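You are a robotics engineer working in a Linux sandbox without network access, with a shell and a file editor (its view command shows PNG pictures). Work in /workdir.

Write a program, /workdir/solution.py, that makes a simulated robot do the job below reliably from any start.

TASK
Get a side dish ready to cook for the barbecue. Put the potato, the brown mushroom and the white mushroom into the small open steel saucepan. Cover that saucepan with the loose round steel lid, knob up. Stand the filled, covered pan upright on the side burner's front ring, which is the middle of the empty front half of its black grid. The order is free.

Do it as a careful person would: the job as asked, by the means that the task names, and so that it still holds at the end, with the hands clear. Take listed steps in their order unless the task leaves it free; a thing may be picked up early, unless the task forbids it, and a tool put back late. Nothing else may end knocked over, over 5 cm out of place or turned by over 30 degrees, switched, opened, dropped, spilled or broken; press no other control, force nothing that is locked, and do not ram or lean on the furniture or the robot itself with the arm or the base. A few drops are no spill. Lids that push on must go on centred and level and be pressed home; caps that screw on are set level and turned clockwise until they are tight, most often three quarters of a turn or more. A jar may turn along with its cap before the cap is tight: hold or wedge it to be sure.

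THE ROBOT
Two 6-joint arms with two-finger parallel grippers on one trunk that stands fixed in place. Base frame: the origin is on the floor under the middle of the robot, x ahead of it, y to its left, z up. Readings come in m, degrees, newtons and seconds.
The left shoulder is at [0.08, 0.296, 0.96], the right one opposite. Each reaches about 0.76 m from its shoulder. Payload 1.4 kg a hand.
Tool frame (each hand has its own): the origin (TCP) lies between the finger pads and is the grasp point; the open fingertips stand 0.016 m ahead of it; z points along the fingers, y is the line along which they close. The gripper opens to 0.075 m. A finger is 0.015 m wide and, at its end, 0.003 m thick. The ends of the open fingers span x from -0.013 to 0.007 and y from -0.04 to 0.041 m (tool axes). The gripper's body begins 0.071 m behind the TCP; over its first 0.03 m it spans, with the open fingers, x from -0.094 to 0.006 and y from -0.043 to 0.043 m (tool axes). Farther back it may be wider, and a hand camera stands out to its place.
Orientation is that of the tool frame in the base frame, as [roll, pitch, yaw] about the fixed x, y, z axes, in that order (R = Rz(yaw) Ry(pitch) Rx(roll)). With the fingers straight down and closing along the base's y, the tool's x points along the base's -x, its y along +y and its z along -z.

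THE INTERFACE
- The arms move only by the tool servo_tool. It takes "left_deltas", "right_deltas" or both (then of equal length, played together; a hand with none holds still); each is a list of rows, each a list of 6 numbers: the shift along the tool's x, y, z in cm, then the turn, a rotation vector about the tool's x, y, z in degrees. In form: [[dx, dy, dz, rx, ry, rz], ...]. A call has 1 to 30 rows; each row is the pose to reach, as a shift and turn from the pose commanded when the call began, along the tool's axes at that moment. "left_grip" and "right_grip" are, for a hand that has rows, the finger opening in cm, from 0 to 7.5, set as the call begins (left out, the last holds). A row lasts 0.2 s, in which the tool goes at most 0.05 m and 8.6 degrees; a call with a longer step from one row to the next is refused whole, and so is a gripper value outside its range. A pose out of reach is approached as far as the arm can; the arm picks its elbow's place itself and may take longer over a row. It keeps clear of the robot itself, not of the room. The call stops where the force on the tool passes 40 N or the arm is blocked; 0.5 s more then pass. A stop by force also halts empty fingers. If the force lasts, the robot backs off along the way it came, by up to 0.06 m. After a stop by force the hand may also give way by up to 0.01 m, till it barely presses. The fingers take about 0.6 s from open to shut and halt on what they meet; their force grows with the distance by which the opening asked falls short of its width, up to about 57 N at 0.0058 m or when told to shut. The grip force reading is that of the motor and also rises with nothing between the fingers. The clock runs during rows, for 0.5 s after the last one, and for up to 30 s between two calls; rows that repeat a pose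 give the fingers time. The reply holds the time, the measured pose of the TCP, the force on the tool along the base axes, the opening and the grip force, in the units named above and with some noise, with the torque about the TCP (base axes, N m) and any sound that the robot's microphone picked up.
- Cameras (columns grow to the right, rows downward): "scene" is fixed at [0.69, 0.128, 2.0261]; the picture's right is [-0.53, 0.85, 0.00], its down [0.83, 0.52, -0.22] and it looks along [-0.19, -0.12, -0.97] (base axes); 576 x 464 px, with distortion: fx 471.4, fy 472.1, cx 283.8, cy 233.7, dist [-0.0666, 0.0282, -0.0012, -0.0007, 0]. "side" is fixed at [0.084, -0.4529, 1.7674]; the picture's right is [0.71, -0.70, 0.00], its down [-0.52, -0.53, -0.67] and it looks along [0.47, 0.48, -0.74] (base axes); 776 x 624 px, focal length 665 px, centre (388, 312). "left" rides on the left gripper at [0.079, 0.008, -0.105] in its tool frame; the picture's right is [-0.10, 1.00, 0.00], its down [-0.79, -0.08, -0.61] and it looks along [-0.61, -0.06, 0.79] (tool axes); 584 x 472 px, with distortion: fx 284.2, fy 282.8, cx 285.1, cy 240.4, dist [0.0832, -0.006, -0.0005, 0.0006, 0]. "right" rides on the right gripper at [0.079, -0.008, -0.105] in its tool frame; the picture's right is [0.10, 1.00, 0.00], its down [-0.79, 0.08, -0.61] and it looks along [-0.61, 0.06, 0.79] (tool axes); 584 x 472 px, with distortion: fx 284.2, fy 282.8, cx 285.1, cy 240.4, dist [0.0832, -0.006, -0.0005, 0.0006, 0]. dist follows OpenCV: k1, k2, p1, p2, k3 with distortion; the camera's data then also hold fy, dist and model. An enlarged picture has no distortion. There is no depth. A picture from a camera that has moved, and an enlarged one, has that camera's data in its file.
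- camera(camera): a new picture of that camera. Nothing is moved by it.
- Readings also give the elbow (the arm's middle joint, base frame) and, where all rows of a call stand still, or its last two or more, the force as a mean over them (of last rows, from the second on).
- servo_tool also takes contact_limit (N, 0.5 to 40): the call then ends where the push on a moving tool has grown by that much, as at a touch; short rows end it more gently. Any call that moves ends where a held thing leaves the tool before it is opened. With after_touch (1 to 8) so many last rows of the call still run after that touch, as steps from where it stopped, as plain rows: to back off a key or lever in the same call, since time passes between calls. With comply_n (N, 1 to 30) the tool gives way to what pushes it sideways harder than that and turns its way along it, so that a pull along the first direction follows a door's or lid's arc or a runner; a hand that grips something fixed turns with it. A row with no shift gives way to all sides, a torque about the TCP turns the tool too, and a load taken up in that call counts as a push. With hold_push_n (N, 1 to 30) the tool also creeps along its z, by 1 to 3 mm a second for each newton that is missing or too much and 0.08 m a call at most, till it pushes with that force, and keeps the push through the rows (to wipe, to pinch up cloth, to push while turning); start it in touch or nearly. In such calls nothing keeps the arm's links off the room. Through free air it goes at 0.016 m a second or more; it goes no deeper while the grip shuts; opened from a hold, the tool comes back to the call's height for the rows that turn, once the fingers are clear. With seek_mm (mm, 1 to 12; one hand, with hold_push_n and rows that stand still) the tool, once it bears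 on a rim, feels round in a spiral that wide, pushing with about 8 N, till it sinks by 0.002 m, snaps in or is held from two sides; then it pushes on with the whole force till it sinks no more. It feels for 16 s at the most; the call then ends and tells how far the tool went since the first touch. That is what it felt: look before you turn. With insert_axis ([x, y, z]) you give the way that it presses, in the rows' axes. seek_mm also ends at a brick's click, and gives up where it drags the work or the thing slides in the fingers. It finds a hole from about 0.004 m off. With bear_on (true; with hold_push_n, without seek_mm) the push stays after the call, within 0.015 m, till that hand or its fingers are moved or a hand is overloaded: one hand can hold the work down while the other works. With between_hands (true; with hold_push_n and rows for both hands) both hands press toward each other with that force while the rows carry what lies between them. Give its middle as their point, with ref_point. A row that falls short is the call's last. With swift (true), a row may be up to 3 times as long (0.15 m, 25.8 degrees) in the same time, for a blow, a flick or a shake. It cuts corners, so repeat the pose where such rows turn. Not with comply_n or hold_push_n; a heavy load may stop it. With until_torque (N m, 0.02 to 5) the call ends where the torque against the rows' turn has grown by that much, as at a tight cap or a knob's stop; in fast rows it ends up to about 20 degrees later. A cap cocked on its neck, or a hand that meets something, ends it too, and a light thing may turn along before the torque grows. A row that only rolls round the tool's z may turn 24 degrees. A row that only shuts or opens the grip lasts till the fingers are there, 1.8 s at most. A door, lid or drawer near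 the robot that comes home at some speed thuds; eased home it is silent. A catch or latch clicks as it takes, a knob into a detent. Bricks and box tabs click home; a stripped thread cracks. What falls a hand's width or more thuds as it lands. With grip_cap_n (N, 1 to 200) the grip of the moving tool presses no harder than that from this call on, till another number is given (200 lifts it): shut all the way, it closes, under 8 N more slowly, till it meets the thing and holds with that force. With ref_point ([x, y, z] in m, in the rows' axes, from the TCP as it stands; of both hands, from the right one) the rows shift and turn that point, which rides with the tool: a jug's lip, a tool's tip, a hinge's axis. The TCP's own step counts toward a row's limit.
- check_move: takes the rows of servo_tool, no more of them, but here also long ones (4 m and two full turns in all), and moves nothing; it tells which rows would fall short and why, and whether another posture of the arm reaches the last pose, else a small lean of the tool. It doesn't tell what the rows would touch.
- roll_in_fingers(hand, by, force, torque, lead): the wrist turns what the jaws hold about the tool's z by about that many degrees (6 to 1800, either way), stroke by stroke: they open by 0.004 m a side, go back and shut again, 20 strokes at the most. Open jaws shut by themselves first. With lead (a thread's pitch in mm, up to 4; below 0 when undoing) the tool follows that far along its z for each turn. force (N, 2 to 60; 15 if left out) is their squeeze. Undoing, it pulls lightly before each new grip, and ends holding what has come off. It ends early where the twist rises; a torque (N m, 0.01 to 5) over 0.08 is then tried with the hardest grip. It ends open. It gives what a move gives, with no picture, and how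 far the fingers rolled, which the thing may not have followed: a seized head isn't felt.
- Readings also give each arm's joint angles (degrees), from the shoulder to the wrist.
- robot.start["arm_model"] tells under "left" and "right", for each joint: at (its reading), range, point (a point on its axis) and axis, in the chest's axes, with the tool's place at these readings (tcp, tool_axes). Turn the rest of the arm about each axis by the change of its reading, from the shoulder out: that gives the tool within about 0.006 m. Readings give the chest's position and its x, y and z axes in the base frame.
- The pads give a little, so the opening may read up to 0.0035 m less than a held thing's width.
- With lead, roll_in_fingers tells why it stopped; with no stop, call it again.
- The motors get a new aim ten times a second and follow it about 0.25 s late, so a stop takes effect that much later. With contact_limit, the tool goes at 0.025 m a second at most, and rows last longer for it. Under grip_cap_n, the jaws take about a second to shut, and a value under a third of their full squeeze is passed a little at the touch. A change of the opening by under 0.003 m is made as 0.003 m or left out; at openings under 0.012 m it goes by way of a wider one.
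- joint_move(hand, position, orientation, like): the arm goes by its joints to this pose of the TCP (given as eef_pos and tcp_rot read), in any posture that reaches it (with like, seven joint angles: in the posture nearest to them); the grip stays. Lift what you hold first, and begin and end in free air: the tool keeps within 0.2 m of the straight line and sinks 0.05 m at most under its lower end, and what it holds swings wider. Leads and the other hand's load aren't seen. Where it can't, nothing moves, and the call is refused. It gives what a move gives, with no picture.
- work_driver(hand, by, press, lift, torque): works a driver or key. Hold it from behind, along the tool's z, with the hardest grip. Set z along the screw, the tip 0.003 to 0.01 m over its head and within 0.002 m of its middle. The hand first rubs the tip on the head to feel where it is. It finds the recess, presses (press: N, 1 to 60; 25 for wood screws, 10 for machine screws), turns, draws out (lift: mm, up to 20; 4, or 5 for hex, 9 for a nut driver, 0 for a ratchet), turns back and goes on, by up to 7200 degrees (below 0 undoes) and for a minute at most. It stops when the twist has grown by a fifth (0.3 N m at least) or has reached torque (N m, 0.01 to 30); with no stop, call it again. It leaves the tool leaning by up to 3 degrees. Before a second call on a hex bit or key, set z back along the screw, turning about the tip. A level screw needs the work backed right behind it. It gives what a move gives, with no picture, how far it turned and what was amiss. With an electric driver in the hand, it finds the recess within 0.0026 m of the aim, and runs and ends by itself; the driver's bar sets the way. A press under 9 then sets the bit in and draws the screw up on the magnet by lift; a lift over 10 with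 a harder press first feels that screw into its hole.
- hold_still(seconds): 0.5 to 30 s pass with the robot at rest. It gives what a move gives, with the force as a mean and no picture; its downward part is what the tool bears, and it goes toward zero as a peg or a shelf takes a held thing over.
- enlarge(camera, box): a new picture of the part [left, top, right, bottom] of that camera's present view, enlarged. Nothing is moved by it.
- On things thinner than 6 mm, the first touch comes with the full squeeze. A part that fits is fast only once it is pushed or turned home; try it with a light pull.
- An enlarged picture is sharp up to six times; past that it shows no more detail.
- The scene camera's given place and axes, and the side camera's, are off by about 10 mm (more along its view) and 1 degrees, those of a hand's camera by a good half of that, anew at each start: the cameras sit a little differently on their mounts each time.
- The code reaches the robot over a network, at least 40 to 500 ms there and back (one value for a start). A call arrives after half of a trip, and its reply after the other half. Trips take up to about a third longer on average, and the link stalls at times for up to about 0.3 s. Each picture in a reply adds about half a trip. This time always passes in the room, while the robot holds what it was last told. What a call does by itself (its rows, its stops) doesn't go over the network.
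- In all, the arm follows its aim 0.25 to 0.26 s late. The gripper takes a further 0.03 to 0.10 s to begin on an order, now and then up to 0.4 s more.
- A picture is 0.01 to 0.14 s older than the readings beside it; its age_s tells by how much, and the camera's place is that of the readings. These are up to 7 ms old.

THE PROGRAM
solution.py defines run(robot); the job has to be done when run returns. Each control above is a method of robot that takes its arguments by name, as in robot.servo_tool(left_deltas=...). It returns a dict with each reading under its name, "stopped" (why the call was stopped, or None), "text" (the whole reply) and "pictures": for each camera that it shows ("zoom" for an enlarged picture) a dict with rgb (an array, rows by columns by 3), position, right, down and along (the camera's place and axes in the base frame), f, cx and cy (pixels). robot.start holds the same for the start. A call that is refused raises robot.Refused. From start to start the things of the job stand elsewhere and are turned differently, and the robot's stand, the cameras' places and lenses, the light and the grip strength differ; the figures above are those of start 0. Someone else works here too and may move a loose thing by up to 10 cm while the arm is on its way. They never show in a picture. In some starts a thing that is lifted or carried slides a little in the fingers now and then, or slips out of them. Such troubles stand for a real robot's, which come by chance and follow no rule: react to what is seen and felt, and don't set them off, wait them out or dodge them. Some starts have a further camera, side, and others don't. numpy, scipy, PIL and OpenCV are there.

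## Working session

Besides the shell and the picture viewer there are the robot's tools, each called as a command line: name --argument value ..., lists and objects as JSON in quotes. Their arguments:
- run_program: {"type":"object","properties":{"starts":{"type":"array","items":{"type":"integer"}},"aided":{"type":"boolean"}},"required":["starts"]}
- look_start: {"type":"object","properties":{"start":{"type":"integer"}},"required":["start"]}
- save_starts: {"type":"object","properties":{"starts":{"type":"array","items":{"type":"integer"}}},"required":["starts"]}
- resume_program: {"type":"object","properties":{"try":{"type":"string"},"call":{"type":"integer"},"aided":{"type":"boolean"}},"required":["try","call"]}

Start 0 reads:
clock: 0.0
left_eef_pos: [0.3001, 0.2441, 0.8847]
left_tcp_rot: [-179.6, 0.3, 180.0]
left_ft_force: [0.5, -0.5, 0.3]
left_wrist_torque: [-0.01, 0.03, -0.02]
left_gripper_width: 0.075
left_grip_force: 0.1
left_joint angles: [10.9, 7.6, 0.0, 118.6, 53.4, 89.6, 10.9]
left_elbow: [0.114, 0.29, 1.2222]
right_eef_pos: [0.394, -0.3006, 0.8848]
right_tcp_rot: [179.6, -0.7, -179.9]
right_ft_force: [-0.6, -0.3, -0.3]
right_wrist_torque: [-0.02, 0.0, 0.03]
right_gripper_width: 0.075
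right_grip_force: 0.1
right_joint angles: [-0.3, 26.8, 0.0, 93.4, 60.5, 89.6, -0.4]
right_elbow: [0.1991, -0.3009, 1.1962]
chest position: [0.0, 0.0001, 0.96]
chest axes: [[1.0, 0.0, 0.0], [0.0, 1.0, 0.0], [0.0, 0.0, 1.0]]
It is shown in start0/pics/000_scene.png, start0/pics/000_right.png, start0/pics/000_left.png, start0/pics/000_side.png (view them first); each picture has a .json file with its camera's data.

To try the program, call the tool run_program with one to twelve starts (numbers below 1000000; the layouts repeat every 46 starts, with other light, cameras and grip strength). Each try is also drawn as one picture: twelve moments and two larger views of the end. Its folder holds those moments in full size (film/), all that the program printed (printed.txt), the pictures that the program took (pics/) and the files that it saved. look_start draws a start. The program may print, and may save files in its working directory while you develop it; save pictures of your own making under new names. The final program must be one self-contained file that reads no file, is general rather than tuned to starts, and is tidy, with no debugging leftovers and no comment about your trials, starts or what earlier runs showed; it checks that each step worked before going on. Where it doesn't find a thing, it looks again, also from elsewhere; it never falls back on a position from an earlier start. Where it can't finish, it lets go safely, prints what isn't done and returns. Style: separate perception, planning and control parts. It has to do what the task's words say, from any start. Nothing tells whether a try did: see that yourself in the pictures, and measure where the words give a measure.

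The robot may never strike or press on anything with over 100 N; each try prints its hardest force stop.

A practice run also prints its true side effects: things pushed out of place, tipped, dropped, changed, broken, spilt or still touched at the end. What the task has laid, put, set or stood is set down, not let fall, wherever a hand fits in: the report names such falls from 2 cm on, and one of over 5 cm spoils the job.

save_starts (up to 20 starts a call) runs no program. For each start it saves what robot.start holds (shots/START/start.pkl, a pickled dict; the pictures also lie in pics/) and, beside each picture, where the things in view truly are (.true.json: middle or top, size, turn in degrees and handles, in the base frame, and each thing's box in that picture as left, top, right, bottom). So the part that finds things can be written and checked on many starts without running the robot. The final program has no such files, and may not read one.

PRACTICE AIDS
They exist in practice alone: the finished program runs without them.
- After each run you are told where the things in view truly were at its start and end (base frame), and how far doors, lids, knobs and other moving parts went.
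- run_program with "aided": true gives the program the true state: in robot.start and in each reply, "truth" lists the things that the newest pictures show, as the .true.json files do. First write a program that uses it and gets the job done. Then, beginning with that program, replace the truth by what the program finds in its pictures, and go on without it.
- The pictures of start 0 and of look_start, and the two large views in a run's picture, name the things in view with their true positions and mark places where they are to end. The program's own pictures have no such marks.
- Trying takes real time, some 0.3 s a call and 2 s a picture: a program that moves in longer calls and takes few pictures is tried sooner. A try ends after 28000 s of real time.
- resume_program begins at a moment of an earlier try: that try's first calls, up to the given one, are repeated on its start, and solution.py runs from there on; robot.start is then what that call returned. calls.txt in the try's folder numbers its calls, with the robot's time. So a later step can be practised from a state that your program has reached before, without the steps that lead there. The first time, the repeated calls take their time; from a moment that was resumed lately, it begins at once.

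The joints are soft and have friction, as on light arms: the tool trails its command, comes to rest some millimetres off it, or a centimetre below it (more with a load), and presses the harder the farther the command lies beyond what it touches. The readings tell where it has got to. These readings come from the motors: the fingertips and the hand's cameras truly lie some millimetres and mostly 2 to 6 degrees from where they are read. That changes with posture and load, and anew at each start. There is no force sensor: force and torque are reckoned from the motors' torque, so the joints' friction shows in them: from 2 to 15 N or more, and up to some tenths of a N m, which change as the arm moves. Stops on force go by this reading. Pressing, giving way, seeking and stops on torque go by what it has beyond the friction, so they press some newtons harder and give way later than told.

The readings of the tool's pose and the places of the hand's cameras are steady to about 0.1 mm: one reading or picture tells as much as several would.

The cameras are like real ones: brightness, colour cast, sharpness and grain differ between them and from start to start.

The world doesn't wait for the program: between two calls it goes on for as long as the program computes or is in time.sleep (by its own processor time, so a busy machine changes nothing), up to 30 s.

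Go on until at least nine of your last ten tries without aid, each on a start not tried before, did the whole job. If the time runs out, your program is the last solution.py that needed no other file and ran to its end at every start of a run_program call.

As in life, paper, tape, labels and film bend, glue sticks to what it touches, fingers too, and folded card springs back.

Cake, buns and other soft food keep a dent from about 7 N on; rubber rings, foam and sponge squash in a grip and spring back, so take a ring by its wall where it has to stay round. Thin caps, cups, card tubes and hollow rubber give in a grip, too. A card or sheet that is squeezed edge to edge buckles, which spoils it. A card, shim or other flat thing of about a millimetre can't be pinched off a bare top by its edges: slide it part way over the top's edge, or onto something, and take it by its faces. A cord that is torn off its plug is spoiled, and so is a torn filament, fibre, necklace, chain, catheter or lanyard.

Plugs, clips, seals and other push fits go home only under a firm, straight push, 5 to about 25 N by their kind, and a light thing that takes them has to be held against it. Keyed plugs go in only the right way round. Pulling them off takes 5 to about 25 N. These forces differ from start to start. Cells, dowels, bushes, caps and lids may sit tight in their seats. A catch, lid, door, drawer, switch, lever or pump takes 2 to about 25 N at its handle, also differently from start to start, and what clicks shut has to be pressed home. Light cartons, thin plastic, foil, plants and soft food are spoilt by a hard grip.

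```bash
cd /workdir; ls -laR . | head -50; for f in start0/pics/*.json; do echo $f; cat $f; echo; done; nproc; free -g; python3 -V; pip list 2>/dev/null
```

```text
.:
total 16
drwxr-xr-x  4 agent agent 4096 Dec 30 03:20 .
drwxr-xr-x 22 root  root  4096 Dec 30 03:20 ..
drwxr-xr-x  2 agent agent 4096 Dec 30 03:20 pics
drwxr-xr-x  3 agent agent 4096 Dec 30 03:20 start0

./pics:
total 8
drwxr-xr-x 2 agent agent 4096 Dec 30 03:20 .
drwxr-xr-x 4 agent agent 4096 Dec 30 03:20 ..

./start0:
total 12
drwxr-xr-x 3 agent agent 4096 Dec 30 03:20 .
drwxr-xr-x 4 agent agent 4096 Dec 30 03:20 ..
drwxr-xr-x 2 agent agent 4096 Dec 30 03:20 pics

./start0/pics:
total 1824
drwxr-xr-x 2 agent agent   4096 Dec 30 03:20 .
drwxr-xr-x 3 agent agent   4096 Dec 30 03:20 ..
-rw-r--r-- 1 agent agent    278 Jan  1  1970 000_left.json
-rw-r--r-- 1 agent agent 373861 Jan  1  1970 000_left.png
-rw-r--r-- 1 agent agent    277 Jan  1  1970 000_right.json
-rw-r--r-- 1 agent agent 298695 Jan  1  1970 000_right.png
-rw-r--r-- 1 agent agent    274 Jan  1  1970 000_scene.json
-rw-r--r-- 1 agent agent 431534 Jan  1  1970 000_scene.png
-rw-r--r-- 1 agent agent    197 Jan  1  1970 000_side.json
-rw-r--r-- 1 agent agent 730783 Jan  1  1970 000_side.png
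start0/pics/000_left.json
{"position": [0.2206, 0.2526, 0.9889], "right": [0.0972, 0.9953, -0.0076], "down": [0.7836, -0.0718, 0.6172], "along": [0.6137, -0.0659, -0.7868], "f": 284.2, "cx": 285.1, "cy": 240.4, "fy": 282.8, "dist": [0.0832, -0.006, -0.0005, 0.0006, 0], "model": "radial", "age_s": 0.023}
start0/pics/000_right.json
{"position": [0.3161, -0.3084, 0.9895], "right": [-0.0987, 0.9951, 0.0075], "down": [0.7937, 0.0741, 0.6037], "along": [0.6002, 0.0655, -0.7972], "f": 284.2, "cx": 285.1, "cy": 240.4, "fy": 282.8, "dist": [0.0832, -0.006, -0.0005, 0.0006, 0], "model": "radial", "age_s": 0.025}
start0/pics/000_scene.json
{"position": [0.69, 0.128, 2.0261], "right": [-0.5285, 0.8489, 0.0], "down": [0.8277, 0.5153, -0.2222], "along": [-0.1886, -0.1174, -0.975], "f": 471.4, "cx": 283.8, "cy": 233.7, "fy": 472.1, "dist": [-0.0666, 0.0282, -0.0012, -0.0007, 0], "model": "radial", "age_s": 0.022}
start0/pics/000_side.json
{"position": [0.084, -0.4529, 1.7674], "right": [0.7102, -0.704, 0.0], "down": [-0.5227, -0.5272, -0.6699], "along": [0.4717, 0.4758, -0.7424], "f": 664.9, "cx": 388.0, "cy": 312.0, "age_s": 0.038}
2
               total        used        free      shared  buff/cache   available
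Mem:               3           0           3           0           0           3
Swap:              0           0           0
Python 3.13.15
```

View /workdir/start0/pics/000_scene.png

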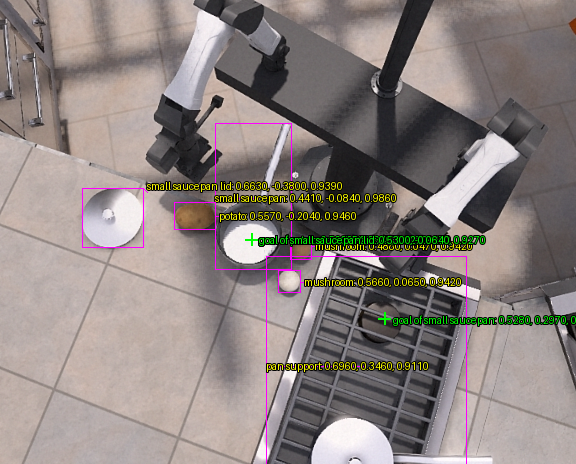

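View /workdir/start0/pics/000_side.png

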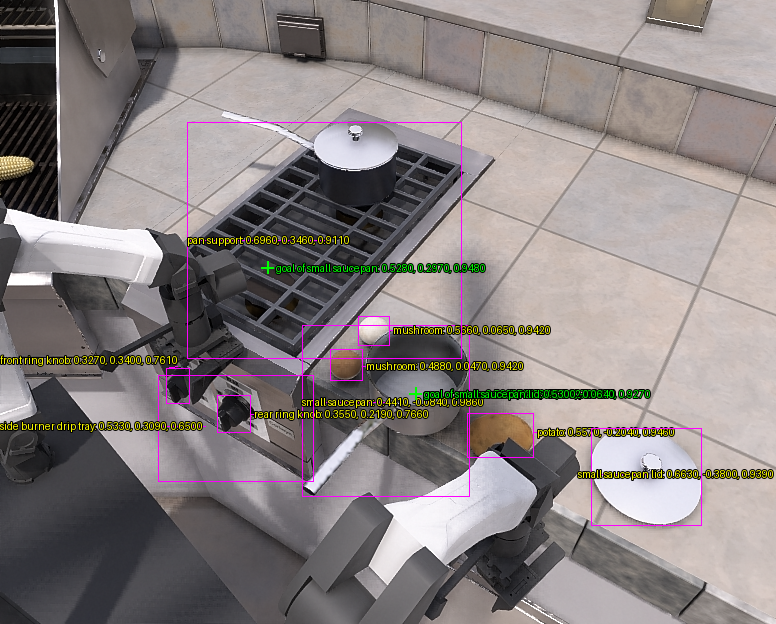

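View /workdir/start0/pics/000_left.png

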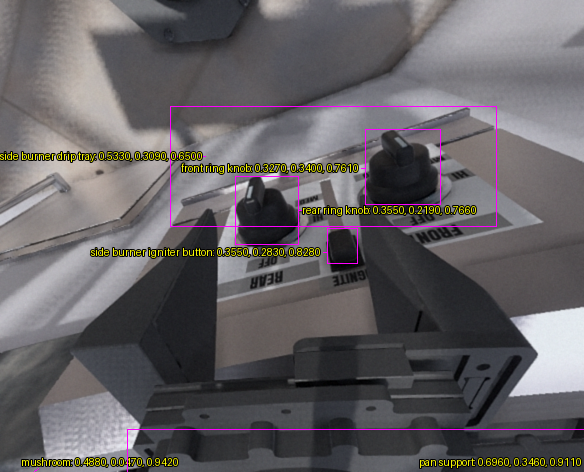

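View /workdir/start0/pics/000_right.png

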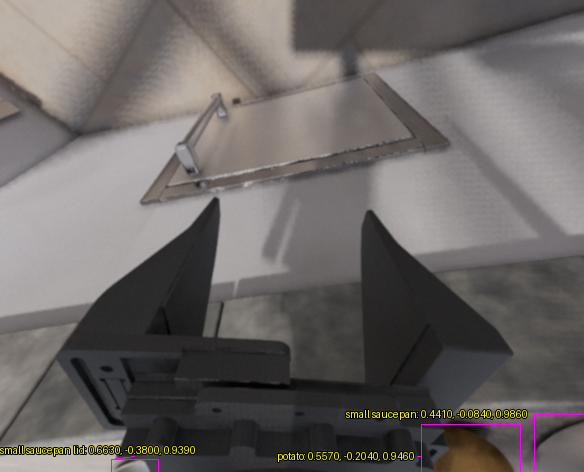

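save_starts --starts '[0,1,2,3,4,5,6,7,8,9,10,11,12,13,14,15,16,17,18,19]'

```text
shots/0: start.pkl, pics/000_scene.true.json, pics/000_right.true.json, pics/000_left.true.json, pics/000_side.true.json
shots/1: start.pkl, pics/000_scene.true.json, pics/000_right.true.json, pics/000_left.true.json, pics/000_side.true.json
shots/2: start.pkl, pics/000_scene.true.json, pics/000_right.true.json, pics/000_left.true.json, pics/000_side.true.json
shots/3: start.pkl, pics/000_scene.true.json, pics/000_right.true.json, pics/000_left.true.json, pics/000_side.true.json
shots/4: start.pkl, pics/000_scene.true.json, pics/000_right.true.json, pics/000_left.true.json, pics/000_side.true.json
shots/5: start.pkl, pics/000_scene.true.json, pics/000_right.true.json, pics/000_left.true.json, pics/000_side.true.json
shots/6: start.pkl, pics/000_scene.true.json, pics/000_right.true.json, pics/000_left.true.json, pics/000_side.true.json
shots/7: start.pkl, pics/000_scene.true.json, pics/000_right.true.json, pics/000_left.true.json, pics/000_side.true.json
shots/8: start.pkl, pics/000_scene.true.json, pics/000_right.true.json, pics/000_left.true.json, pics/000_side.true.json
shots/9: start.pkl, pics/000_scene.true.json, pics/000_right.true.json, pics/000_left.true.json, pics/000_side.true.json
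shots/10: start.pkl, pics/000_scene.true.json, pics/000_right.true.json, pics/000_left.true.json, pics/000_side.true.json
shots/11: start.pkl, pics/000_scene.true.json, pics/000_right.true.json, pics/000_left.true.json, pics/000_side.true.json
shots/12: start.pkl, pics/000_scene.true.json, pics/000_right.true.json, pics/000_left.true.json, pics/000_side.true.json
shots/13: start.pkl, pics/000_scene.true.json, pics/000_right.true.json, pics/000_left.true.json, pics/000_side.true.json
shots/14: start.pkl, pics/000_scene.true.json, pics/000_right.true.json, pics/000_left.true.json, pics/000_side.true.json
shots/15: start.pkl, pics/000_scene.true.json, pics/000_right.true.json, pics/000_left.true.json, pics/000_side.true.json
shots/16: start.pkl, pics/000_scene.true.json, pics/000_right.true.json, pics/000_left.true.json, pics/000_side.true.json
shots/17: start.pkl, pics/000_scene.true.json, pics/000_right.true.json, pics/000_left.true.json, pics/000_side.true.json
shots/18: start.pkl, pics/000_scene.true.json, pics/000_right.true.json, pics/000_left.true.json, pics/000_side.true.json
shots/19: start.pkl, pics/000_scene.true.json, pics/000_right.true.json, pics/000_left.true.json, pics/000_side.true.json
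```

```bash
cd /workdir; ls -R shots | head -40; python3 -c "
import numpy, scipy, cv2, PIL; print(numpy.__version__, scipy.__version__, cv2.__version__, PIL.__version__)
import pkgutil; print([m.name for m in pkgutil.iter_modules() if 'site-packages' in str(m.module_finder)])"
```

```text
shots:
0
1
10
11
12
13
14
15
16
17
18
19
2
3
4
5
6
7
8
9

shots/0:
pics
start.pkl

shots/0/pics:
000_left.json
000_left.png
000_left.true.json
000_right.json
000_right.png
000_right.true.json
000_scene.json
000_scene.png
000_scene.true.json
000_side.json
000_side.png
000_side.true.json

2.3.5 1.16.1 4.12.0 12.3.0
['OpenGL', 'PIL', 'absl', 'etils', 'fsspec', 'glfw', 'importlib_resources', 'mujoco', 'numpy', 'scipy', 'typing_extensions', 'zipp']
```

save_starts --starts '[20,21,22,23,24,25,26,27,28,29,30,31,32,33,34,35]'

```text
shots/20: start.pkl, pics/000_scene.true.json, pics/000_right.true.json, pics/000_left.true.json, pics/000_side.true.json
shots/21: start.pkl, pics/000_scene.true.json, pics/000_right.true.json, pics/000_left.true.json, pics/000_side.true.json
shots/22: start.pkl, pics/000_scene.true.json, pics/000_right.true.json, pics/000_left.true.json, pics/000_side.true.json
shots/23: start.pkl, pics/000_scene.true.json, pics/000_right.true.json, pics/000_left.true.json, pics/000_side.true.json
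shots/24: start.pkl, pics/000_scene.true.json, pics/000_right.true.json, pics/000_left.true.json, pics/000_side.true.json
shots/25: start.pkl, pics/000_scene.true.json, pics/000_right.true.json, pics/000_left.true.json, pics/000_side.true.json
shots/26: start.pkl, pics/000_scene.true.json, pics/000_right.true.json, pics/000_left.true.json, pics/000_side.true.json
shots/27: start.pkl, pics/000_scene.true.json, pics/000_right.true.json, pics/000_left.true.json, pics/000_side.true.json
shots/28: start.pkl, pics/000_scene.true.json, pics/000_right.true.json, pics/000_left.true.json, pics/000_side.true.json
shots/29: start.pkl, pics/000_scene.true.json, pics/000_right.true.json, pics/000_left.true.json, pics/000_side.true.json
shots/30: start.pkl, pics/000_scene.true.json, pics/000_right.true.json, pics/000_left.true.json, pics/000_side.true.json
shots/31: start.pkl, pics/000_scene.true.json, pics/000_right.true.json, pics/000_left.true.json, pics/000_side.true.json
shots/32: start.pkl, pics/000_scene.true.json, pics/000_right.true.json, pics/000_left.true.json, pics/000_side.true.json
shots/33: start.pkl, pics/000_scene.true.json, pics/000_right.true.json, pics/000_left.true.json, pics/000_side.true.json
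shots/34: start.pkl, pics/000_scene.true.json, pics/000_right.true.json, pics/000_left.true.json, pics/000_side.true.json
shots/35: start.pkl, pics/000_scene.true.json, pics/000_right.true.json, pics/000_left.true.json, pics/000_side.true.json
```

```bash
cd /workdir; cat shots/0/pics/000_scene.true.json; echo; cat shots/0/pics/000_side.true.json; echo; python3 -c "
import pickle,pprint
d=pickle.load(open('shots/0/start.pkl','rb'))
for k,v in d.items():
    if k=='pictures':
        for c,p in v.items(): print(c,{a:(b if a!='rgb' else b.shape) for a,b in p.items()})
    else: print(k, v)
"
```

```text
{"time_s": 0.0, "things": [{"name": "mushroom", "centre": [0.488, 0.047, 0.942], "size": [0.05, 0.05, 0.044], "yaw": -45.0, "tilt": 0, "foot_top_z": [0.92, 0.964], "box": [290, 238, 311, 259]}, {"name": "small saucepan", "centre": [0.441, -0.084, 0.986], "size": [0.33, 0.144, 0.132], "yaw": -167.0, "tilt": 0, "foot_top_z": [0.92, 1.052], "handles": [[0.34, -0.108, 1.034]], "box": [215, 123, 291, 269]}, {"name": "mushroom", "centre": [0.566, 0.065, 0.942], "size": [0.05, 0.05, 0.044], "yaw": -45.0, "tilt": 0, "foot_top_z": [0.92, 0.964], "box": [278, 270, 300, 292]}, {"name": "potato", "centre": [0.557, -0.204, 0.946], "size": [0.091, 0.065, 0.053], "yaw": -45.0, "tilt": 0, "foot_top_z": [0.92, 0.973], "box": [174, 202, 215, 229]}, {"name": "small saucepan lid", "centre": [0.663, -0.38, 0.939], "size": [0.148, 0.148, 0.039], "yaw": -9.0, "tilt": 0, "foot_top_z": [0.92, 0.959], "handles": [[0.663, -0.38, 0.954]], "box": [82, 188, 143, 247]}, {"name": "front ring", "top": [0.528, 0.297, 0.948], "size": [0.2, 0.2], "yaw": -77.0}, {"name": "side burner igniter button", "centre": [0.355, 0.283, 0.828], "moves": "slides", "axis": [0.97, 0.22, 0.0], "now": -0.0, "shut_open": [0.0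, 0.005]}, {"name": "rear ring knob", "centre": [0.355, 0.219, 0.766], "handles": [[0.342, 0.216, 0.766]], "moves": "turns", "axis": [-0.97, -0.22, 0.0], "pivot": [0.378, 0.224, 0.766], "now": 0.0, "shut_open": [0.0, 180.0]}, {"name": "front ring knob", "centre": [0.327, 0.34, 0.761], "handles": [[0.314, 0.337, 0.761]], "moves": "turns", "axis": [-0.97, -0.22, 0.0], "pivot": [0.35, 0.345, 0.761], "now": 0.0, "shut_open": [0.0, 180.0]}, {"name": "side burner drip tray", "centre": [0.533, 0.309, 0.65], "handles": [[0.361, 0.269, 0.632]], "moves": "slides", "axis": [-0.97, -0.22, 0.0], "now": 0.0, "shut_open": [0.0, 0.36]}, {"name": "pan support", "centre": [0.696, 0.346, 0.911], "size": [0.31, 0.57, 0.074], "yaw": -77.0, "tilt": 0, "foot_top_z": [0.874, 0.948], "box": [266, 256, 466, 475]}]}
{"time_s": 0.0, "things": [{"name": "mushroom", "centre": [0.488, 0.047, 0.942], "size": [0.05, 0.05, 0.044], "yaw": -45.0, "tilt": 0, "foot_top_z": [0.92, 0.964], "box": [330, 349, 362, 380]}, {"name": "small saucepan", "centre": [0.441, -0.084, 0.986], "size": [0.33, 0.144, 0.132], "yaw": -167.0, "tilt": 0, "foot_top_z": [0.92, 1.052], "handles": [[0.34, -0.108, 1.034]], "box": [302, 325, 469, 496]}, {"name": "mushroom", "centre": [0.566, 0.065, 0.942], "size": [0.05, 0.05, 0.044], "yaw": -45.0, "tilt": 0, "foot_top_z": [0.92, 0.964], "box": [358, 316, 389, 345]}, {"name": "potato", "centre": [0.557, -0.204, 0.946], "size": [0.091, 0.065, 0.053], "yaw": -45.0, "tilt": 0, "foot_top_z": [0.92, 0.973], "box": [467, 413, 533, 457]}, {"name": "small saucepan lid", "centre": [0.663, -0.38, 0.939], "size": [0.148, 0.148, 0.039], "yaw": -9.0, "tilt": 0, "foot_top_z": [0.92, 0.959], "handles": [[0.663, -0.38, 0.954]], "box": [591, 428, 701, 525]}, {"name": "front ring", "top": [0.528, 0.297,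 0.948], "size": [0.2, 0.2], "yaw": -77.0}, {"name": "side burner igniter button", "centre": [0.355, 0.283, 0.828], "moves": "slides", "axis": [0.97, 0.22, 0.0], "now": -0.0, "shut_open": [0.0, 0.005]}, {"name": "rear ring knob", "centre": [0.355, 0.219, 0.766], "handles": [[0.342, 0.216, 0.766]], "moves": "turns", "axis": [-0.97, -0.22, 0.0], "pivot": [0.378, 0.224, 0.766], "now": 0.0, "shut_open": [0.0, 180.0], "box": [217, 395, 250, 432]}, {"name": "front ring knob", "centre": [0.327, 0.34, 0.761], "handles": [[0.314, 0.337, 0.761]], "moves": "turns", "axis": [-0.97, -0.22, 0.0], "pivot": [0.35, 0.345, 0.761], "now": 0.0, "shut_open": [0.0, 180.0], "box": [166, 368, 189, 403]}, {"name": "side burner drip tray", "centre": [0.533, 0.309, 0.65], "handles": [[0.361, 0.269, 0.632]], "moves": "slides", "axis": [-0.97, -0.22, 0.0], "now": 0.0, "shut_open": [0.0, 0.36], "box": [158, 375, 313, 481]}, {"name": "pan support", "centre": [0.696, 0.346, 0.911], "size": [0.31, 0.57, 0.074], "yaw": -77.0, "tilt": 0, "foot_top_z": [0.874, 0.948], "box": [187, 122, 461, 358]}]}
stopped None
text clock: 0.0
left_eef_pos: [0.3001, 0.2441, 0.8847]
left_tcp_rot: [-179.6, 0.3, 180.0]
left_ft_force: [0.5, -0.5, 0.3]
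left_wrist_torque: [-0.01, 0.03, -0.02]
left_gripper_width: 0.075
left_grip_force: 0.1
left_joint angles: [10.9, 7.6, 0.0, 118.6, 53.4, 89.6, 10.9]
left_elbow: [0.114, 0.29, 1.2222]
right_eef_pos: [0.394, -0.3006, 0.8848]
right_tcp_rot: [179.6, -0.7, -179.9]
right_ft_force: [-0.6, -0.3, -0.3]
right_wrist_torque: [-0.02, 0.0, 0.03]
right_gripper_width: 0.075
right_grip_force: 0.1
right_joint angles: [-0.3, 26.8, 0.0, 93.4, 60.5, 89.6, -0.4]
right_elbow: [0.1991, -0.3009, 1.1962]
chest position: [0.0, 0.0001, 0.96]
chest axes: [[1.0, 0.0, 0.0], [0.0, 1.0, 0.0], [0.0, 0.0, 1.0]]
clock 0.0
left_eef_pos [0.3001, 0.2441, 0.8847]
left_tcp_rot [-179.6, 0.3, 180.0]
left_ft_force [0.5, -0.5, 0.3]
left_wrist_torque [-0.01, 0.03, -0.02]
left_gripper_width 0.075
left_grip_force 0.1
left_joint angles [10.9, 7.6, 0.0, 118.6, 53.4, 89.6, 10.9]
left_elbow [0.114, 0.29, 1.2222]
right_eef_pos [0.394, -0.3006, 0.8848]
right_tcp_rot [179.6, -0.7, -179.9]
right_ft_force [-0.6, -0.3, -0.3]
right_wrist_torque [-0.02, 0.0, 0.03]
right_gripper_width 0.075
right_grip_force 0.1
right_joint angles [-0.3, 26.8, 0.0, 93.4, 60.5, 89.6, -0.4]
right_elbow [0.1991, -0.3009, 1.1962]
chest position [0.0, 0.0001, 0.96]
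chest axes [[1.0, 0.0, 0.0], [0.0, 1.0, 0.0], [0.0, 0.0, 1.0]]
scene {'position': array([0.69  , 0.128 , 2.0261]), 'right': array([-0.5285,  0.8489,  0.    ]), 'down': array([ 0.8277,  0.5153, -0.2222]), 'along': array([-0.1886, -0.1174, -0.975 ]), 'f': 471.4, 'cx': 283.8, 'cy': 233.7, 'fy': 472.1, 'dist': array([-0.0666,  0.0282, -0.0012, -0.0007,  0.    ]), 'model': 'radial', 'age_s': 0.022, 'rgb': (464, 576, 3)}
right {'position': array([ 0.3161, -0.3084,  0.9895]), 'right': array([-0.0987,  0.9951,  0.0075]), 'down': array([0.7937, 0.0741, 0.6037]), 'along': array([ 0.6002,  0.0655, -0.7972]), 'f': 284.2, 'cx': 285.1, 'cy': 240.4, 'fy': 282.8, 'dist': array([ 0.0832, -0.006 , -0.0005,  0.0006,  0.    ]), 'model': 'radial', 'age_s': 0.025, 'rgb': (472, 584, 3)}
left {'position': array([0.2206, 0.2526, 0.9889]), 'right': array([ 0.0972,  0.9953, -0.0076]), 'down': array([ 0.7836, -0.0718,  0.6172]), 'along': array([ 0.6137, -0.0659, -0.7868]), 'f': 284.2, 'cx': 285.1, 'cy': 240.4, 'fy': 282.8, 'dist': array([ 0.0832, -0.006 , -0.0005,  0.0006,  0.    ]), 'model': 'radial', 'age_s': 0.023, 'rgb': (472, 584, 3)}
side {'position': array([ 0.084 , -0.4529,  1.7674]), 'right': array([ 0.7102, -0.704 ,  0.    ]), 'down': array([-0.5227, -0.5272, -0.6699]), 'along': array([ 0.4717,  0.4758, -0.7424]), 'f': 664.9, 'cx': 388.0, 'cy': 312.0, 'age_s': 0.038, 'rgb': (624, 776, 3)}
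arm_model {'left': {'at': [10.92, 7.59, 0.0, 118.64, 53.4, 89.63, 10.94], 'range': [[-148.0, 173.0], [-88.0, 118.0], [0.0, 0.0], [2.0, 175.0], [-88.0, 88.0], [2.0, 178.0], [-118.0, 118.0]], 'point': [[0.06, 0.3, -0.0409], [0.0796, 0.2962, 0.0], [0.0796, 0.2962, 0.0], [0.1139, 0.2896, 0.2617], [0.3427, 0.2454, 0.1653], [0.382, 0.2379, 0.0915], [0.3434, 0.2451, 0.056]], 'axis': [[0.0, 0.0, -1.0], [0.1895, 0.9819, 0.0], [0.0, 0.0, 0.0], [0.1895, 0.9819, 0.0], [0.1895, 0.9819, 0.0], [0.9819, -0.1894, 0.0063], [-0.005, 0.0075, 1.0]], 'slides': [False, False, False, False, False, False, False], 'tcp': [0.3, 0.2441, -0.0752], 'tool_axes': [[-1.0, -0.0004, -0.005], [-0.0004, 1.0, -0.0075], [0.005, -0.0075, -1.0]]}, 'right': {'at': [-0.28, 26.78, 0.0, 93.39, 60.5, 89.6, -0.37], 'range': [[-148.0, 173.0], [-88.0, 118.0], [0.0, 0.0], [2.0, 175.0], [-88.0, 88.0], [2.0, 178.0], [-118.0, 118.0]], 'point': [[0.06, -0.3, -0.0409], [0.08, -0.3001, 0.0], [0.08, -0.3001, 0.0], [0.1989, -0.3006, 0.2357], [0.4409, -0.3018, 0.1644], [0.4795, -0.302, 0.09], [0.4396, -0.3016, 0.0552]], 'axis': [[0.0, 0.0, 1.0], [0.0049, 1.0, 0.0], [0.0, 0.0, 0.0], [0.0049, 1.0, 0.0], [0.0049, 1.0, 0.0], [-0.9999, 0.0049, 0.0116], [-0.0116, 0.0071, -0.9999]], 'slides': [False, False, False, False, False, False, False], 'tcp': [0.3941, -0.3007, -0.0753], 'tool_axes': [[-0.9999, -0.0016, 0.0116], [-0.0015, 1.0, 0.0071], [-0.0116, 0.0071, -0.9999]]}}
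```

```bash
cd /workdir; mkdir -p dev; cat > dev/table.py <<'E'
import json,pickle,numpy as np,sys,os
for s in sorted(int(x) for x in os.listdir('shots')):
    T={}
    for c in ['scene','side','left','right']:
        p=f'shots/{s}/pics/000_{c}.true.json'
        if os.path.exists(p):
            t=json.load(open(p))['things']
            if len(t)>len(T): T=t
    d=pickle.load(open(f'shots/{s}/start.pkl','rb'))
    out=[]
    for t in T:
        n=t['name']
        if n=='mushroom': out.append(f"M {t['centre'][:2]} {t['size'][0]} {t['size'][2]}")
        elif n=='potato': out.append(f"P {t['centre'][:2]} {t['size']} {t['yaw']}")
        elif n=='small saucepan':
            y=np.radians(t['yaw']); c=np.array(t['centre'][:2])-np.array([np.cos(y),np.sin(y)])*(t['size'][0]/2-t['size'][1]/2)
            out.append(f"PAN {c.round(3)} {t['size']} {t['yaw']} z{t['foot_top_z']}")
        elif n=='small saucepan lid': out.append(f"L {t['centre'][:2]} {t['size']} {t['tilt']}")
        elif n=='front ring': out.append(f"R {t['top']} {t['yaw']}")
        elif 'knob' in n or 'igniter' in n or 'drip' in n or 'support' in n: pass
        else: out.append('?'+n)
    print(s,' | '.join(out)); print('     ',d['left_eef_pos'],d['right_eef_pos'],d['pictures']['scene']['position'],d['pictures']['scene']['rgb'].shape,d['pictures']['scene']['f'], d['pictures']['side']['position'] if 'side' in d['pictures'] else None, d['chest position'])
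E
python3 dev/table.py
cat > dev/montage.py <<'E'
import sys,cv2,numpy as np
def montage(files,out,cols,scale=1.0):
    ims=[cv2.imread(f) if isinstance(f,str) else f for f in files]
    ims=[cv2.resize(i,None,fx=scale,fy=scale,interpolation=cv2.INTER_AREA if scale<1 else cv2.INTER_CUBIC) for i in ims]
    h=max(i.shape[0] for i in ims); w=max(i.shape[1] for i in ims)
    rows=(len(ims)+cols-1)//cols
    M=np.zeros((rows*h,cols*w,3),np.uint8)
    for k,i in enumerate(ims):
        M[k//cols*h:k//cols*h+i.shape[0],k%cols*w:k%cols*w+i.shape[1]]=i
        if isinstance(files[k],str): cv2.putText(M,files[k][-34:],(k%cols*w+3,k//cols*h+14),0,0.45,(0,255,255),1)
    cv2.imwrite(out,M)
if __name__=='__main__':
    montage(sys.argv[4:],sys.argv[1],int(sys.argv[2]),float(sys.argv[3]))
E
python3 dev/montage.py /tmp/m1.png 3 1 shots/{0,1,2,3,4,5,6,7,8}/pics/000_scene.png
```

```text
0 M [0.488, 0.047] 0.05 0.044 | PAN [ 0.532 -0.063] [0.33, 0.144, 0.132] -167.0 z[0.92, 1.052] | M [0.566, 0.065] 0.05 0.044 | P [0.557, -0.204] [0.091, 0.065, 0.053] -45.0 | L [0.663, -0.38] [0.148, 0.148, 0.039] 0 | R [0.528, 0.297, 0.948] -77.0
      [0.3001, 0.2441, 0.8847] [0.394, -0.3006, 0.8848] [0.69   0.128  2.0261] (464, 576, 3) 471.4 [ 0.084  -0.4529  1.7674] [0.0, 0.0001, 0.96]
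1 M [0.578, 0.038] 0.05 0.044 | PAN [ 0.532 -0.071] [0.33, 0.144, 0.132] 148.0 z[0.92, 1.052] | M [0.646, -0.005] 0.05 0.044 | P [0.464, -0.236] [0.091, 0.065, 0.053] 5.0 | L [0.529, -0.397] [0.148, 0.148, 0.039] 0 | R [0.783, 0.187, 0.948] -122.0
      [0.3057, 0.3018, 1.0327] [0.2372, -0.4639, 1.0345] [ 0.4288 -0.0244  2.1041] (464, 576, 3) 452.1 [ 1.121  -0.5847  1.7579] [-0.0001, -0.0001, 0.9598]
2 M [0.488, 0.118] 0.05 0.044 | PAN [0.532 0.008] [0.33, 0.144, 0.132] -167.0 z[0.92, 1.052] | M [0.566, 0.136] 0.05 0.044 | P [0.557, -0.134] [0.091, 0.065, 0.053] -45.0 | L [0.667, -0.237] [0.148, 0.148, 0.039] 0 | R [0.528, 0.368, 0.948] -77.0
      [0.3052, 0.3, 0.8859] [0.3976, -0.3027, 0.8844] [0.6393 0.3146 1.9866] (464, 576, 3) 453.1 [0.1508 0.5773 1.7598] [0.0002, 0.0, 0.9599]
3 M [0.559, 0.118] 0.05 0.044 | PAN [0.603 0.008] [0.33, 0.144, 0.132] -167.0 z[0.92, 1.052] | M [0.637, 0.136] 0.05 0.044 | P [0.627, -0.134] [0.091, 0.065, 0.053] -45.0 | L [0.769, -0.256] [0.148, 0.148, 0.039] 0 | R [0.599, 0.368, 0.948] -77.0
      [0.3048, 0.2999, 0.8843] [0.3971, -0.301, 0.8841] [0.4672 0.3038 1.9933] (464, 576, 3) 469.5 [0.0453 0.5488 1.6293] [0.0001, -0.0001, 0.96]
4 M [0.488, 0.118] 0.05 0.044 | PAN [0.532 0.008] [0.33, 0.144, 0.132] -167.0 z[0.92, 1.052] | M [0.566, 0.136] 0.05 0.044 | P [0.581, -0.171] [0.091, 0.065, 0.053] 55.0 | L [0.679, -0.29] [0.148, 0.148, 0.039] 0 | R [0.528, 0.368, 0.948] -77.0
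      [0.3068, 0.2979, 0.8846] [0.3967, -0.2985, 0.8841] [0.5021 0.2927 1.9873] (464, 576, 3) 489.0 [0.0769 0.5719 1.6673] [-0.0, 0.0001, 0.9597]
5 M [0.524, 0.153] 0.05 0.044 | PAN [0.568 0.043] [0.33, 0.144, 0.132] -167.0 z[0.92, 1.052] | M [0.602, 0.171] 0.05 0.044 | P [0.613, -0.139] [0.091, 0.065, 0.053] 143.0 | L [0.703, -0.253] [0.148, 0.148, 0.039] 0 | R [0.563, 0.403, 0.948] -77.0
      [0.3017, 0.2978, 0.8876] [0.3978, -0.3, 0.8844] [0.3618 0.2509 1.9972] (464, 576, 3) 448.8 [ 0.7502 -0.4598  1.8505] [0.0001, -0.0, 0.96]
6 M [0.453, 0.082] 0.05 0.044 | PAN [ 0.497 -0.028] [0.33, 0.144, 0.132] -167.0 z[0.92, 1.052] | M [0.531, 0.1] 0.05 0.044 | P [0.612, -0.161] [0.091, 0.065, 0.053] -120.0 | L [0.68, -0.33] [0.148, 0.148, 0.039] 0 | R [0.493, 0.333, 0.948] -77.0
      [0.2378, 0.4643, 1.035] [0.3984, -0.2968, 0.8841] [ 0.775  -0.1356  2.0185] (464, 576, 3) 380.7 [0.8338 0.8157 1.5876] [-0.0, -0.0, 0.96]
7 M [0.453, 0.082] 0.05 0.044 | PAN [ 0.497 -0.028] [0.33, 0.144, 0.132] -167.0 z[0.92, 1.052] | M [0.531, 0.1] 0.05 0.044 | P [0.521, -0.169] [0.091, 0.065, 0.053] -45.0 | L [0.672, -0.32] [0.148, 0.148, 0.039] 0 | R [0.493, 0.333, 0.948] -77.0
      [0.2369, 0.4637, 1.0346] [0.3993, -0.3027, 0.8847] [ 0.1637 -0.1228  2.    ] (464, 576, 3) 477.2 [0.5973 0.5938 1.9048] [-0.0001, -0.0, 0.96]
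8 M [0.524, 0.011] 0.05 0.044 | PAN [ 0.568 -0.099] [0.33, 0.144, 0.132] -167.0 z[0.92, 1.052] | M [0.602, 0.029] 0.05 0.044 | P [0.592, -0.24] [0.091, 0.065, 0.053] -45.0 | L [0.745, -0.331] [0.148, 0.148, 0.039] 0 | R [0.563, 0.262, 0.948] -77.0
      [0.3074, 0.2993, 0.885] [0.3977, -0.2997, 0.8846] [0.6809 0.1572 2.0387] (464, 576, 3) 489.3 [0.0172 0.9299 1.7644] [-0.0001, 0.0002, 0.9599]
9 M [0.453, 0.082] 0.05 0.044 | PAN [ 0.497 -0.028] [0.33, 0.144, 0.132] -167.0 z[0.92, 1.052] | M [0.531, 0.1] 0.05 0.044 | P [0.627, -0.144] [0.091, 0.065, 0.053] -17.0 | L [0.669, -0.369] [0.148, 0.148, 0.039] 0 | R [0.493, 0.333, 0.948] -77.0
      [0.2368, 0.463, 1.0346] [0.3946, -0.3006, 0.8844] [ 0.5272 -0.1759  2.0774] (464, 576, 3) 381.0 [1.1131 0.1842 1.8828] [0.0, 0.0001, 0.9601]
10 M [0.524, 0.082] 0.05 0.044 | PAN [ 0.568 -0.028] [0.33, 0.144, 0.132] -167.0 z[0.92, 1.052] | M [0.602, 0.1] 0.05 0.044 | P [0.592, -0.169] [0.091, 0.065, 0.053] -45.0 | L [0.707, -0.358] [0.148, 0.148, 0.039] 0 | R [0.563, 0.333, 0.948] -77.0
      [0.3065, 0.298, 0.8852] [0.3981, -0.2998, 0.8844] [ 0.438  -0.2515  1.9958] (464, 576, 3) 454.2 [0.4243 0.5618 1.8374] [0.0, 0.0002, 0.9601]
11 M [0.559, 0.047] 0.05 0.044 | PAN [ 0.603 -0.063] [0.33, 0.144, 0.132] -167.0 z[0.92, 1.052] | M [0.637, 0.065] 0.05 0.044 | P [0.627, -0.204] [0.091, 0.065, 0.053] -45.0 | L [0.714, -0.348] [0.148, 0.148, 0.039] 0 | R [0.599, 0.297, 0.948] -77.0
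      [0.3071, 0.2978, 0.8851] [0.3993, -0.3012, 0.8841] [ 0.7223 -0.2544  2.0038] (464, 576, 3) 380.3 [ 1.3529 -0.1857  1.6102] [0.0, -0.0001, 0.9599]
12 M [0.453, 0.082] 0.05 0.044 | PAN [ 0.497 -0.028] [0.33, 0.144, 0.132] -167.0 z[0.92, 1.052] | M [0.531, 0.1] 0.05 0.044 | P [0.521, -0.169] [0.091, 0.065, 0.053] -45.0 | L [0.647, -0.322] [0.148, 0.148, 0.039] 0 | R [0.493, 0.333, 0.948] -77.0
      [0.2369, 0.4634, 1.0348] [0.3985, -0.301, 0.8845] [0.3065 0.1448 2.0459] (464, 576, 3) 464.6 [0.6909 0.8012 1.6742] [-0.0001, 0.0, 0.9601]
13 M [0.488, 0.047] 0.05 0.044 | PAN [ 0.532 -0.063] [0.33, 0.144, 0.132] -167.0 z[0.92, 1.052] | M [0.566, 0.065] 0.05 0.044 | P [0.557, -0.204] [0.091, 0.065, 0.053] -45.0 | L [0.764, -0.327] [0.148, 0.148, 0.039] 0 | R [0.528, 0.297, 0.948] -77.0
      [0.296, 0.2469, 0.8904] [0.3946, -0.3009, 0.8847] [ 0.4362 -0.0139  2.0287] (464, 576, 3) 416.7 [ 0.9077 -0.4883  1.8545] [-0.0002, -0.0, 0.96]
14 M [0.524, 0.153] 0.05 0.044 | PAN [0.568 0.043] [0.33, 0.144, 0.132] -167.0 z[0.92, 1.052] | M [0.602, 0.171] 0.05 0.044 | P [0.592, -0.098] [0.091, 0.065, 0.053] -45.0 | L [0.764, -0.255] [0.148, 0.148, 0.039] 0 | R [0.563, 0.403, 0.948] -77.0
      [0.3055, 0.2999, 0.8846] [0.3976, -0.2995, 0.8843] [0.6931 0.2067 2.0146] (464, 576, 3) 464.6 [0.1858 0.6921 1.6078] [-0.0, -0.0001, 0.96]
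15 M [0.488, 0.047] 0.05 0.044 | PAN [ 0.532 -0.063] [0.33, 0.144, 0.132] -167.0 z[0.92, 1.052] | M [0.566, 0.065] 0.05 0.044 | P [0.606, -0.243] [0.091, 0.065, 0.053] -145.0 | L [0.66, -0.44] [0.148, 0.148, 0.039] 0 | R [0.528, 0.297, 0.948] -77.0
      [0.2988, 0.2442, 0.8848] [0.3966, -0.2973, 0.8841] [0.67   0.0259 2.0672] (464, 576, 3) 483.1 [ 1.2952 -0.0437  1.7351] [0.0, 0.0002, 0.96]
16 M [0.453, 0.082] 0.05 0.044 | PAN [ 0.497 -0.028] [0.33, 0.144, 0.132] -167.0 z[0.92, 1.052] | M [0.531, 0.1] 0.05 0.044 | P [0.553, -0.216] [0.091, 0.065, 0.053] 67.0 | L [0.651, -0.329] [0.148, 0.148, 0.039] 0 | R [0.493, 0.333, 0.948] -77.0
      [0.2378, 0.4614, 1.034] [0.3981, -0.2993, 0.8853] [ 0.2115 -0.045   2.025 ] (464, 576, 3) 481.9 [ 1.273  -0.036   1.6624] [0.0001, -0.0001, 0.9601]
17 M [0.488, 0.118] 0.05 0.044 | PAN [0.532 0.008] [0.33, 0.144, 0.132] -167.0 z[0.92, 1.052] | M [0.566, 0.136] 0.05 0.044 | P [0.557, -0.134] [0.091, 0.065, 0.053] -45.0 | L [0.668, -0.267] [0.148, 0.148, 0.039] 0 | R [0.528, 0.368, 0.948] -77.0
      [0.3072, 0.3001, 0.885] [0.3974, -0.3031, 0.8844] [0.6351 0.3262 1.9768] (464, 576, 3) 451.5 [1.1932 0.4356 1.6048] [-0.0, 0.0001, 0.96]
18 M [0.524, 0.082] 0.05 0.044 | PAN [ 0.568 -0.028] [0.33, 0.144, 0.132] -167.0 z[0.92, 1.052] | M [0.602, 0.1] 0.05 0.044 | P [0.592, -0.169] [0.091, 0.065, 0.053] -45.0 | L [0.756, -0.213] [0.148, 0.148, 0.039] 0 | R [0.563, 0.333, 0.948] -77.0
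      [0.3072, 0.3025, 0.8851] [0.3977, -0.3017, 0.8844] [ 0.4769 -0.1618  1.9919] (464, 576, 3) 481.3 [0.3393 0.555  1.8087] [-0.0, 0.0002, 0.96]
19 M [0.559, 0.047] 0.05 0.044 | PAN [ 0.603 -0.063] [0.33, 0.144, 0.132] -167.0 z[0.92, 1.052] | M [0.637, 0.065] 0.05 0.044 | P [0.627, -0.204] [0.091, 0.065, 0.053] -45.0 | L [0.792, -0.287] [0.148, 0.148, 0.039] 0 | R [0.599, 0.297, 0.948] -77.0
      [0.3079, 0.299, 0.885] [0.396, -0.3005, 0.8843] [ 0.9312 -0.2047  1.9844] (464, 576, 3) 383.4 [0.0691 0.8681 1.8946] [-0.0002, 0.0001, 0.9601]
20 M [0.453, 0.082] 0.05 0.044 | PAN [ 0.497 -0.028] [0.33, 0.144, 0.132] -167.0 z[0.92, 1.052] | M [0.531, 0.1] 0.05 0.044 | P [0.521, -0.169] [0.091, 0.065, 0.053] -45.0 | L [0.716, -0.313] [0.148, 0.148, 0.039] 0 | R [0.493, 0.333, 0.948] -77.0
      [0.2373, 0.4621, 1.0345] [0.3958, -0.298, 0.8841] [0.1604 0.0233 2.0248] (464, 576, 3) 520.8 [ 1.1526 -0.1169  1.8355] [-0.0, -0.0001, 0.9603]
21 M [0.524, 0.153] 0.05 0.044 | PAN [0.568 0.043] [0.33, 0.144, 0.132] -167.0 z[0.92, 1.052] | M [0.602, 0.171] 0.05 0.044 | P [0.592, -0.098] [0.091, 0.065, 0.053] -45.0 | L [0.76, -0.251] [0.148, 0.148, 0.039] 0 | R [0.563, 0.403, 0.948] -77.0
      [0.3063, 0.3, 0.8847] [0.3976, -0.3027, 0.8845] [0.519  0.1423 2.0301] (464, 576, 3) 464.5 [ 1.0924 -0.211   1.8291] [-0.0001, 0.0001, 0.9601]
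22 M [0.524, 0.082] 0.05 0.044 | PAN [ 0.568 -0.028] [0.33, 0.144, 0.132] -167.0 z[0.92, 1.052] | M [0.602, 0.1] 0.05 0.044 | P [0.592, -0.169] [0.091, 0.065, 0.053] -45.0 | L [0.78, -0.207] [0.148, 0.148, 0.039] 0 | R [0.563, 0.333, 0.948] -77.0
      [0.3057, 0.3021, 0.8845] [0.397, -0.3016, 0.8844] [0.45   0.0256 2.0218] (464, 576, 3) 484.3 [0.5875 0.5911 1.8247] [0.0, 0.0001, 0.96]
23 M [0.559, 0.047] 0.05 0.044 | PAN [ 0.603 -0.063] [0.33, 0.144, 0.132] -167.0 z[0.92, 1.052] | M [0.637, 0.065] 0.05 0.044 | P [0.757, -0.158] [0.091, 0.065, 0.053] -131.0 | L [0.805, -0.349] [0.148, 0.148, 0.039] 0 | R [0.599, 0.297, 0.948] -77.0
      [0.3044, 0.2976, 0.8843] [0.3942, -0.2974, 0.884] [ 0.5514 -0.0489  2.0738] (464, 576, 3) 509.8 [0.3056 0.6008 1.7722] [-0.0001, -0.0001, 0.96]
24 M [0.524, 0.011] 0.05 0.044 | PAN [ 0.568 -0.099] [0.33, 0.144, 0.132] -167.0 z[0.92, 1.052] | M [0.602, 0.029] 0.05 0.044 | P [0.609, -0.316] [0.091, 0.065, 0.053] -42.0 | L [0.773, -0.271] [0.148, 0.148, 0.039] 0 | R [0.563, 0.262, 0.948] -77.0
      [0.3024, 0.3002, 0.8879] [0.397, -0.3005, 0.8841] [ 0.8302 -0.2685  1.9674] (464, 576, 3) 387.2 [0.6101 0.7267 1.6614] [-0.0002, 0.0002, 0.9601]
25 M [0.524, 0.082] 0.05 0.044 | PAN [ 0.568 -0.028] [0.33, 0.144, 0.132] -167.0 z[0.92, 1.052] | M [0.602, 0.1] 0.05 0.044 | P [0.688, -0.153] [0.091, 0.065, 0.053] 116.0 | L [0.768, -0.317] [0.148, 0.148, 0.039] 0 | R [0.563, 0.333, 0.948] -77.0
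      [0.3054, 0.3007, 0.8876] [0.3977, -0.2995, 0.8845] [ 0.3872 -0.053   2.0341] (464, 576, 3) 457.9 [ 1.0037 -0.4719  1.8249] [-0.0001, 0.0002, 0.96]
26 M [0.524, 0.224] 0.05 0.044 | PAN [0.568 0.114] [0.33, 0.144, 0.132] -167.0 z[0.92, 1.052] | M [0.602, 0.242] 0.05 0.044 | P [0.592, -0.028] [0.091, 0.065, 0.053] -45.0 | L [0.761, -0.25] [0.148, 0.148, 0.039] 0 | R [0.563, 0.474, 0.948] -77.0
      [0.3065, 0.3003, 0.8845] [0.3938, -0.3016, 0.8844] [0.857  0.315  1.9969] (464, 576, 3) 449.8 [ 1.0033 -0.4309  1.8116] [-0.0002, -0.0, 0.9601]
27 M [0.453, 0.082] 0.05 0.044 | PAN [ 0.497 -0.028] [0.33, 0.144, 0.132] -167.0 z[0.92, 1.052] | M [0.531, 0.1] 0.05 0.044 | P [0.521, -0.169] [0.091, 0.065, 0.053] -45.0 | L [0.622, -0.309] [0.148, 0.148, 0.039] 0 | R [0.493, 0.333, 0.948] -77.0
      [0.2382, 0.4614, 1.0339] [0.399, -0.2981, 0.8842] [0.4769 0.1462 2.0551] (464, 576, 3) 514.3 [1.2063 0.4477 1.5808] [0.0, 0.0, 0.96]
28 M [0.453, 0.082] 0.05 0.044 | PAN [ 0.497 -0.028] [0.33, 0.144, 0.132] -167.0 z[0.92, 1.052] | M [0.531, 0.1] 0.05 0.044 | P [0.521, -0.169] [0.091, 0.065, 0.053] -45.0 | L [0.624, -0.3] [0.148, 0.148, 0.039] 0 | R [0.493, 0.333, 0.948] -77.0
      [0.2363, 0.463, 1.0346] [0.3966, -0.2972, 0.8842] [0.2295 0.0935 2.0225] (464, 576, 3) 579.4 [ 0.6526 -0.7976  2.0432] [0.0, 0.0001, 0.9599]
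29 M [0.524, 0.082] 0.05 0.044 | PAN [ 0.568 -0.028] [0.33, 0.144, 0.132] -167.0 z[0.92, 1.052] | M [0.602, 0.1] 0.05 0.044 | P [0.669, -0.153] [0.091, 0.065, 0.053] -124.0 | L [0.671, -0.359] [0.148, 0.148, 0.039] 0 | R [0.563, 0.333, 0.948] -77.0
      [0.3067, 0.3022, 0.885] [0.396, -0.3005, 0.8841] [ 0.8941 -0.0121  1.9724] (464, 576, 3) 501.3 [1.0205 0.5512 1.7024] [-0.0, -0.0002, 0.9601]
30 M [0.488, 0.118] 0.05 0.044 | PAN [0.532 0.008] [0.33, 0.144, 0.132] -167.0 z[0.92, 1.052] | M [0.566, 0.136] 0.05 0.044 | P [0.631, -0.185] [0.091, 0.065, 0.053] 145.0 | L [0.743, -0.303] [0.148, 0.148, 0.039] 0 | R [0.528, 0.368, 0.948] -77.0
      [0.3028, 0.3004, 0.8921] [0.3977, -0.2986, 0.8844] [0.7084 0.328  1.9857] (464, 576, 3) 462.4 [1.328  0.3017 1.5692] [0.0001, -0.0, 0.9601]
31 M [0.453, 0.082] 0.05 0.044 | PAN [ 0.497 -0.028] [0.33, 0.144, 0.132] -167.0 z[0.92, 1.052] | M [0.531, 0.1] 0.05 0.044 | P [0.521, -0.169] [0.091, 0.065, 0.053] -45.0 | L [0.665, -0.294] [0.148, 0.148, 0.039] 0 | R [0.493, 0.333, 0.948] -77.0
      [0.2375, 0.4615, 1.0339] [0.3989, -0.3019, 0.8846] [0.6941 0.344  2.0083] (464, 576, 3) 478.7 [ 1.0507 -0.2615  1.8226] [-0.0001, 0.0002, 0.96]
32 M [0.578, 0.038] 0.05 0.044 | PAN [ 0.532 -0.071] [0.33, 0.144, 0.132] 148.0 z[0.92, 1.052] | M [0.646, -0.005] 0.05 0.044 | P [0.449, -0.188] [0.091, 0.065, 0.053] -90.0 | L [0.52, -0.366] [0.148, 0.148, 0.039] 0 | R [0.783, 0.187, 0.948] -122.0
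      [0.3062, 0.3024, 1.0329] [0.2371, -0.4633, 1.0346] [0.5374 0.0186 2.1138] (464, 576, 3) 499.9 [ 1.1706 -0.3815  1.8311] [0.0001, -0.0002, 0.9601]
33 M [0.524, 0.011] 0.05 0.044 | PAN [ 0.568 -0.099] [0.33, 0.144, 0.132] -167.0 z[0.92, 1.052] | M [0.602, 0.029] 0.05 0.044 | P [0.592, -0.24] [0.091, 0.065, 0.053] -45.0 | L [0.73, -0.358] [0.148, 0.148, 0.039] 0 | R [0.563, 0.262, 0.948] -77.0
      [0.3056, 0.2977, 0.8845] [0.3966, -0.3031, 0.8842] [ 0.3292 -0.0486  2.0329] (464, 576, 3) 497.0 [ 1.0169 -0.5027  1.8211] [-0.0001, 0.0001, 0.9599]
34 M [0.524, 0.224] 0.05 0.044 | PAN [0.568 0.114] [0.33, 0.144, 0.132] -167.0 z[0.92, 1.052] | M [0.602, 0.242] 0.05 0.044 | P [0.66, -0.071] [0.091, 0.065, 0.053] -95.0 | L [0.767, -0.199] [0.148, 0.148, 0.039] 0 | R [0.563, 0.474, 0.948] -77.0
      [0.3066, 0.3025, 0.8852] [0.3967, -0.3031, 0.8845] [ 0.564  -0.1464  2.0339] (464, 576, 3) 429.5 [ 1.297  -0.2043  1.653 ] [-0.0, -0.0, 0.9602]
35 M [0.524, 0.153] 0.05 0.044 | PAN [0.568 0.043] [0.33, 0.144, 0.132] -167.0 z[0.92, 1.052] | M [0.602, 0.171] 0.05 0.044 | P [0.633, -0.17] [0.091, 0.065, 0.053] -38.0 | L [0.783, -0.283] [0.148, 0.148, 0.039] 0 | R [0.563, 0.403, 0.948] -77.0
      [0.3055, 0.3019, 0.8853] [0.3979, -0.3029, 0.8844] [0.6714 0.0522 2.0462] (464, 576, 3) 473.1 [ 1.2514 -0.3181  1.6701] [-0.0, 0.0001, 0.96]
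```

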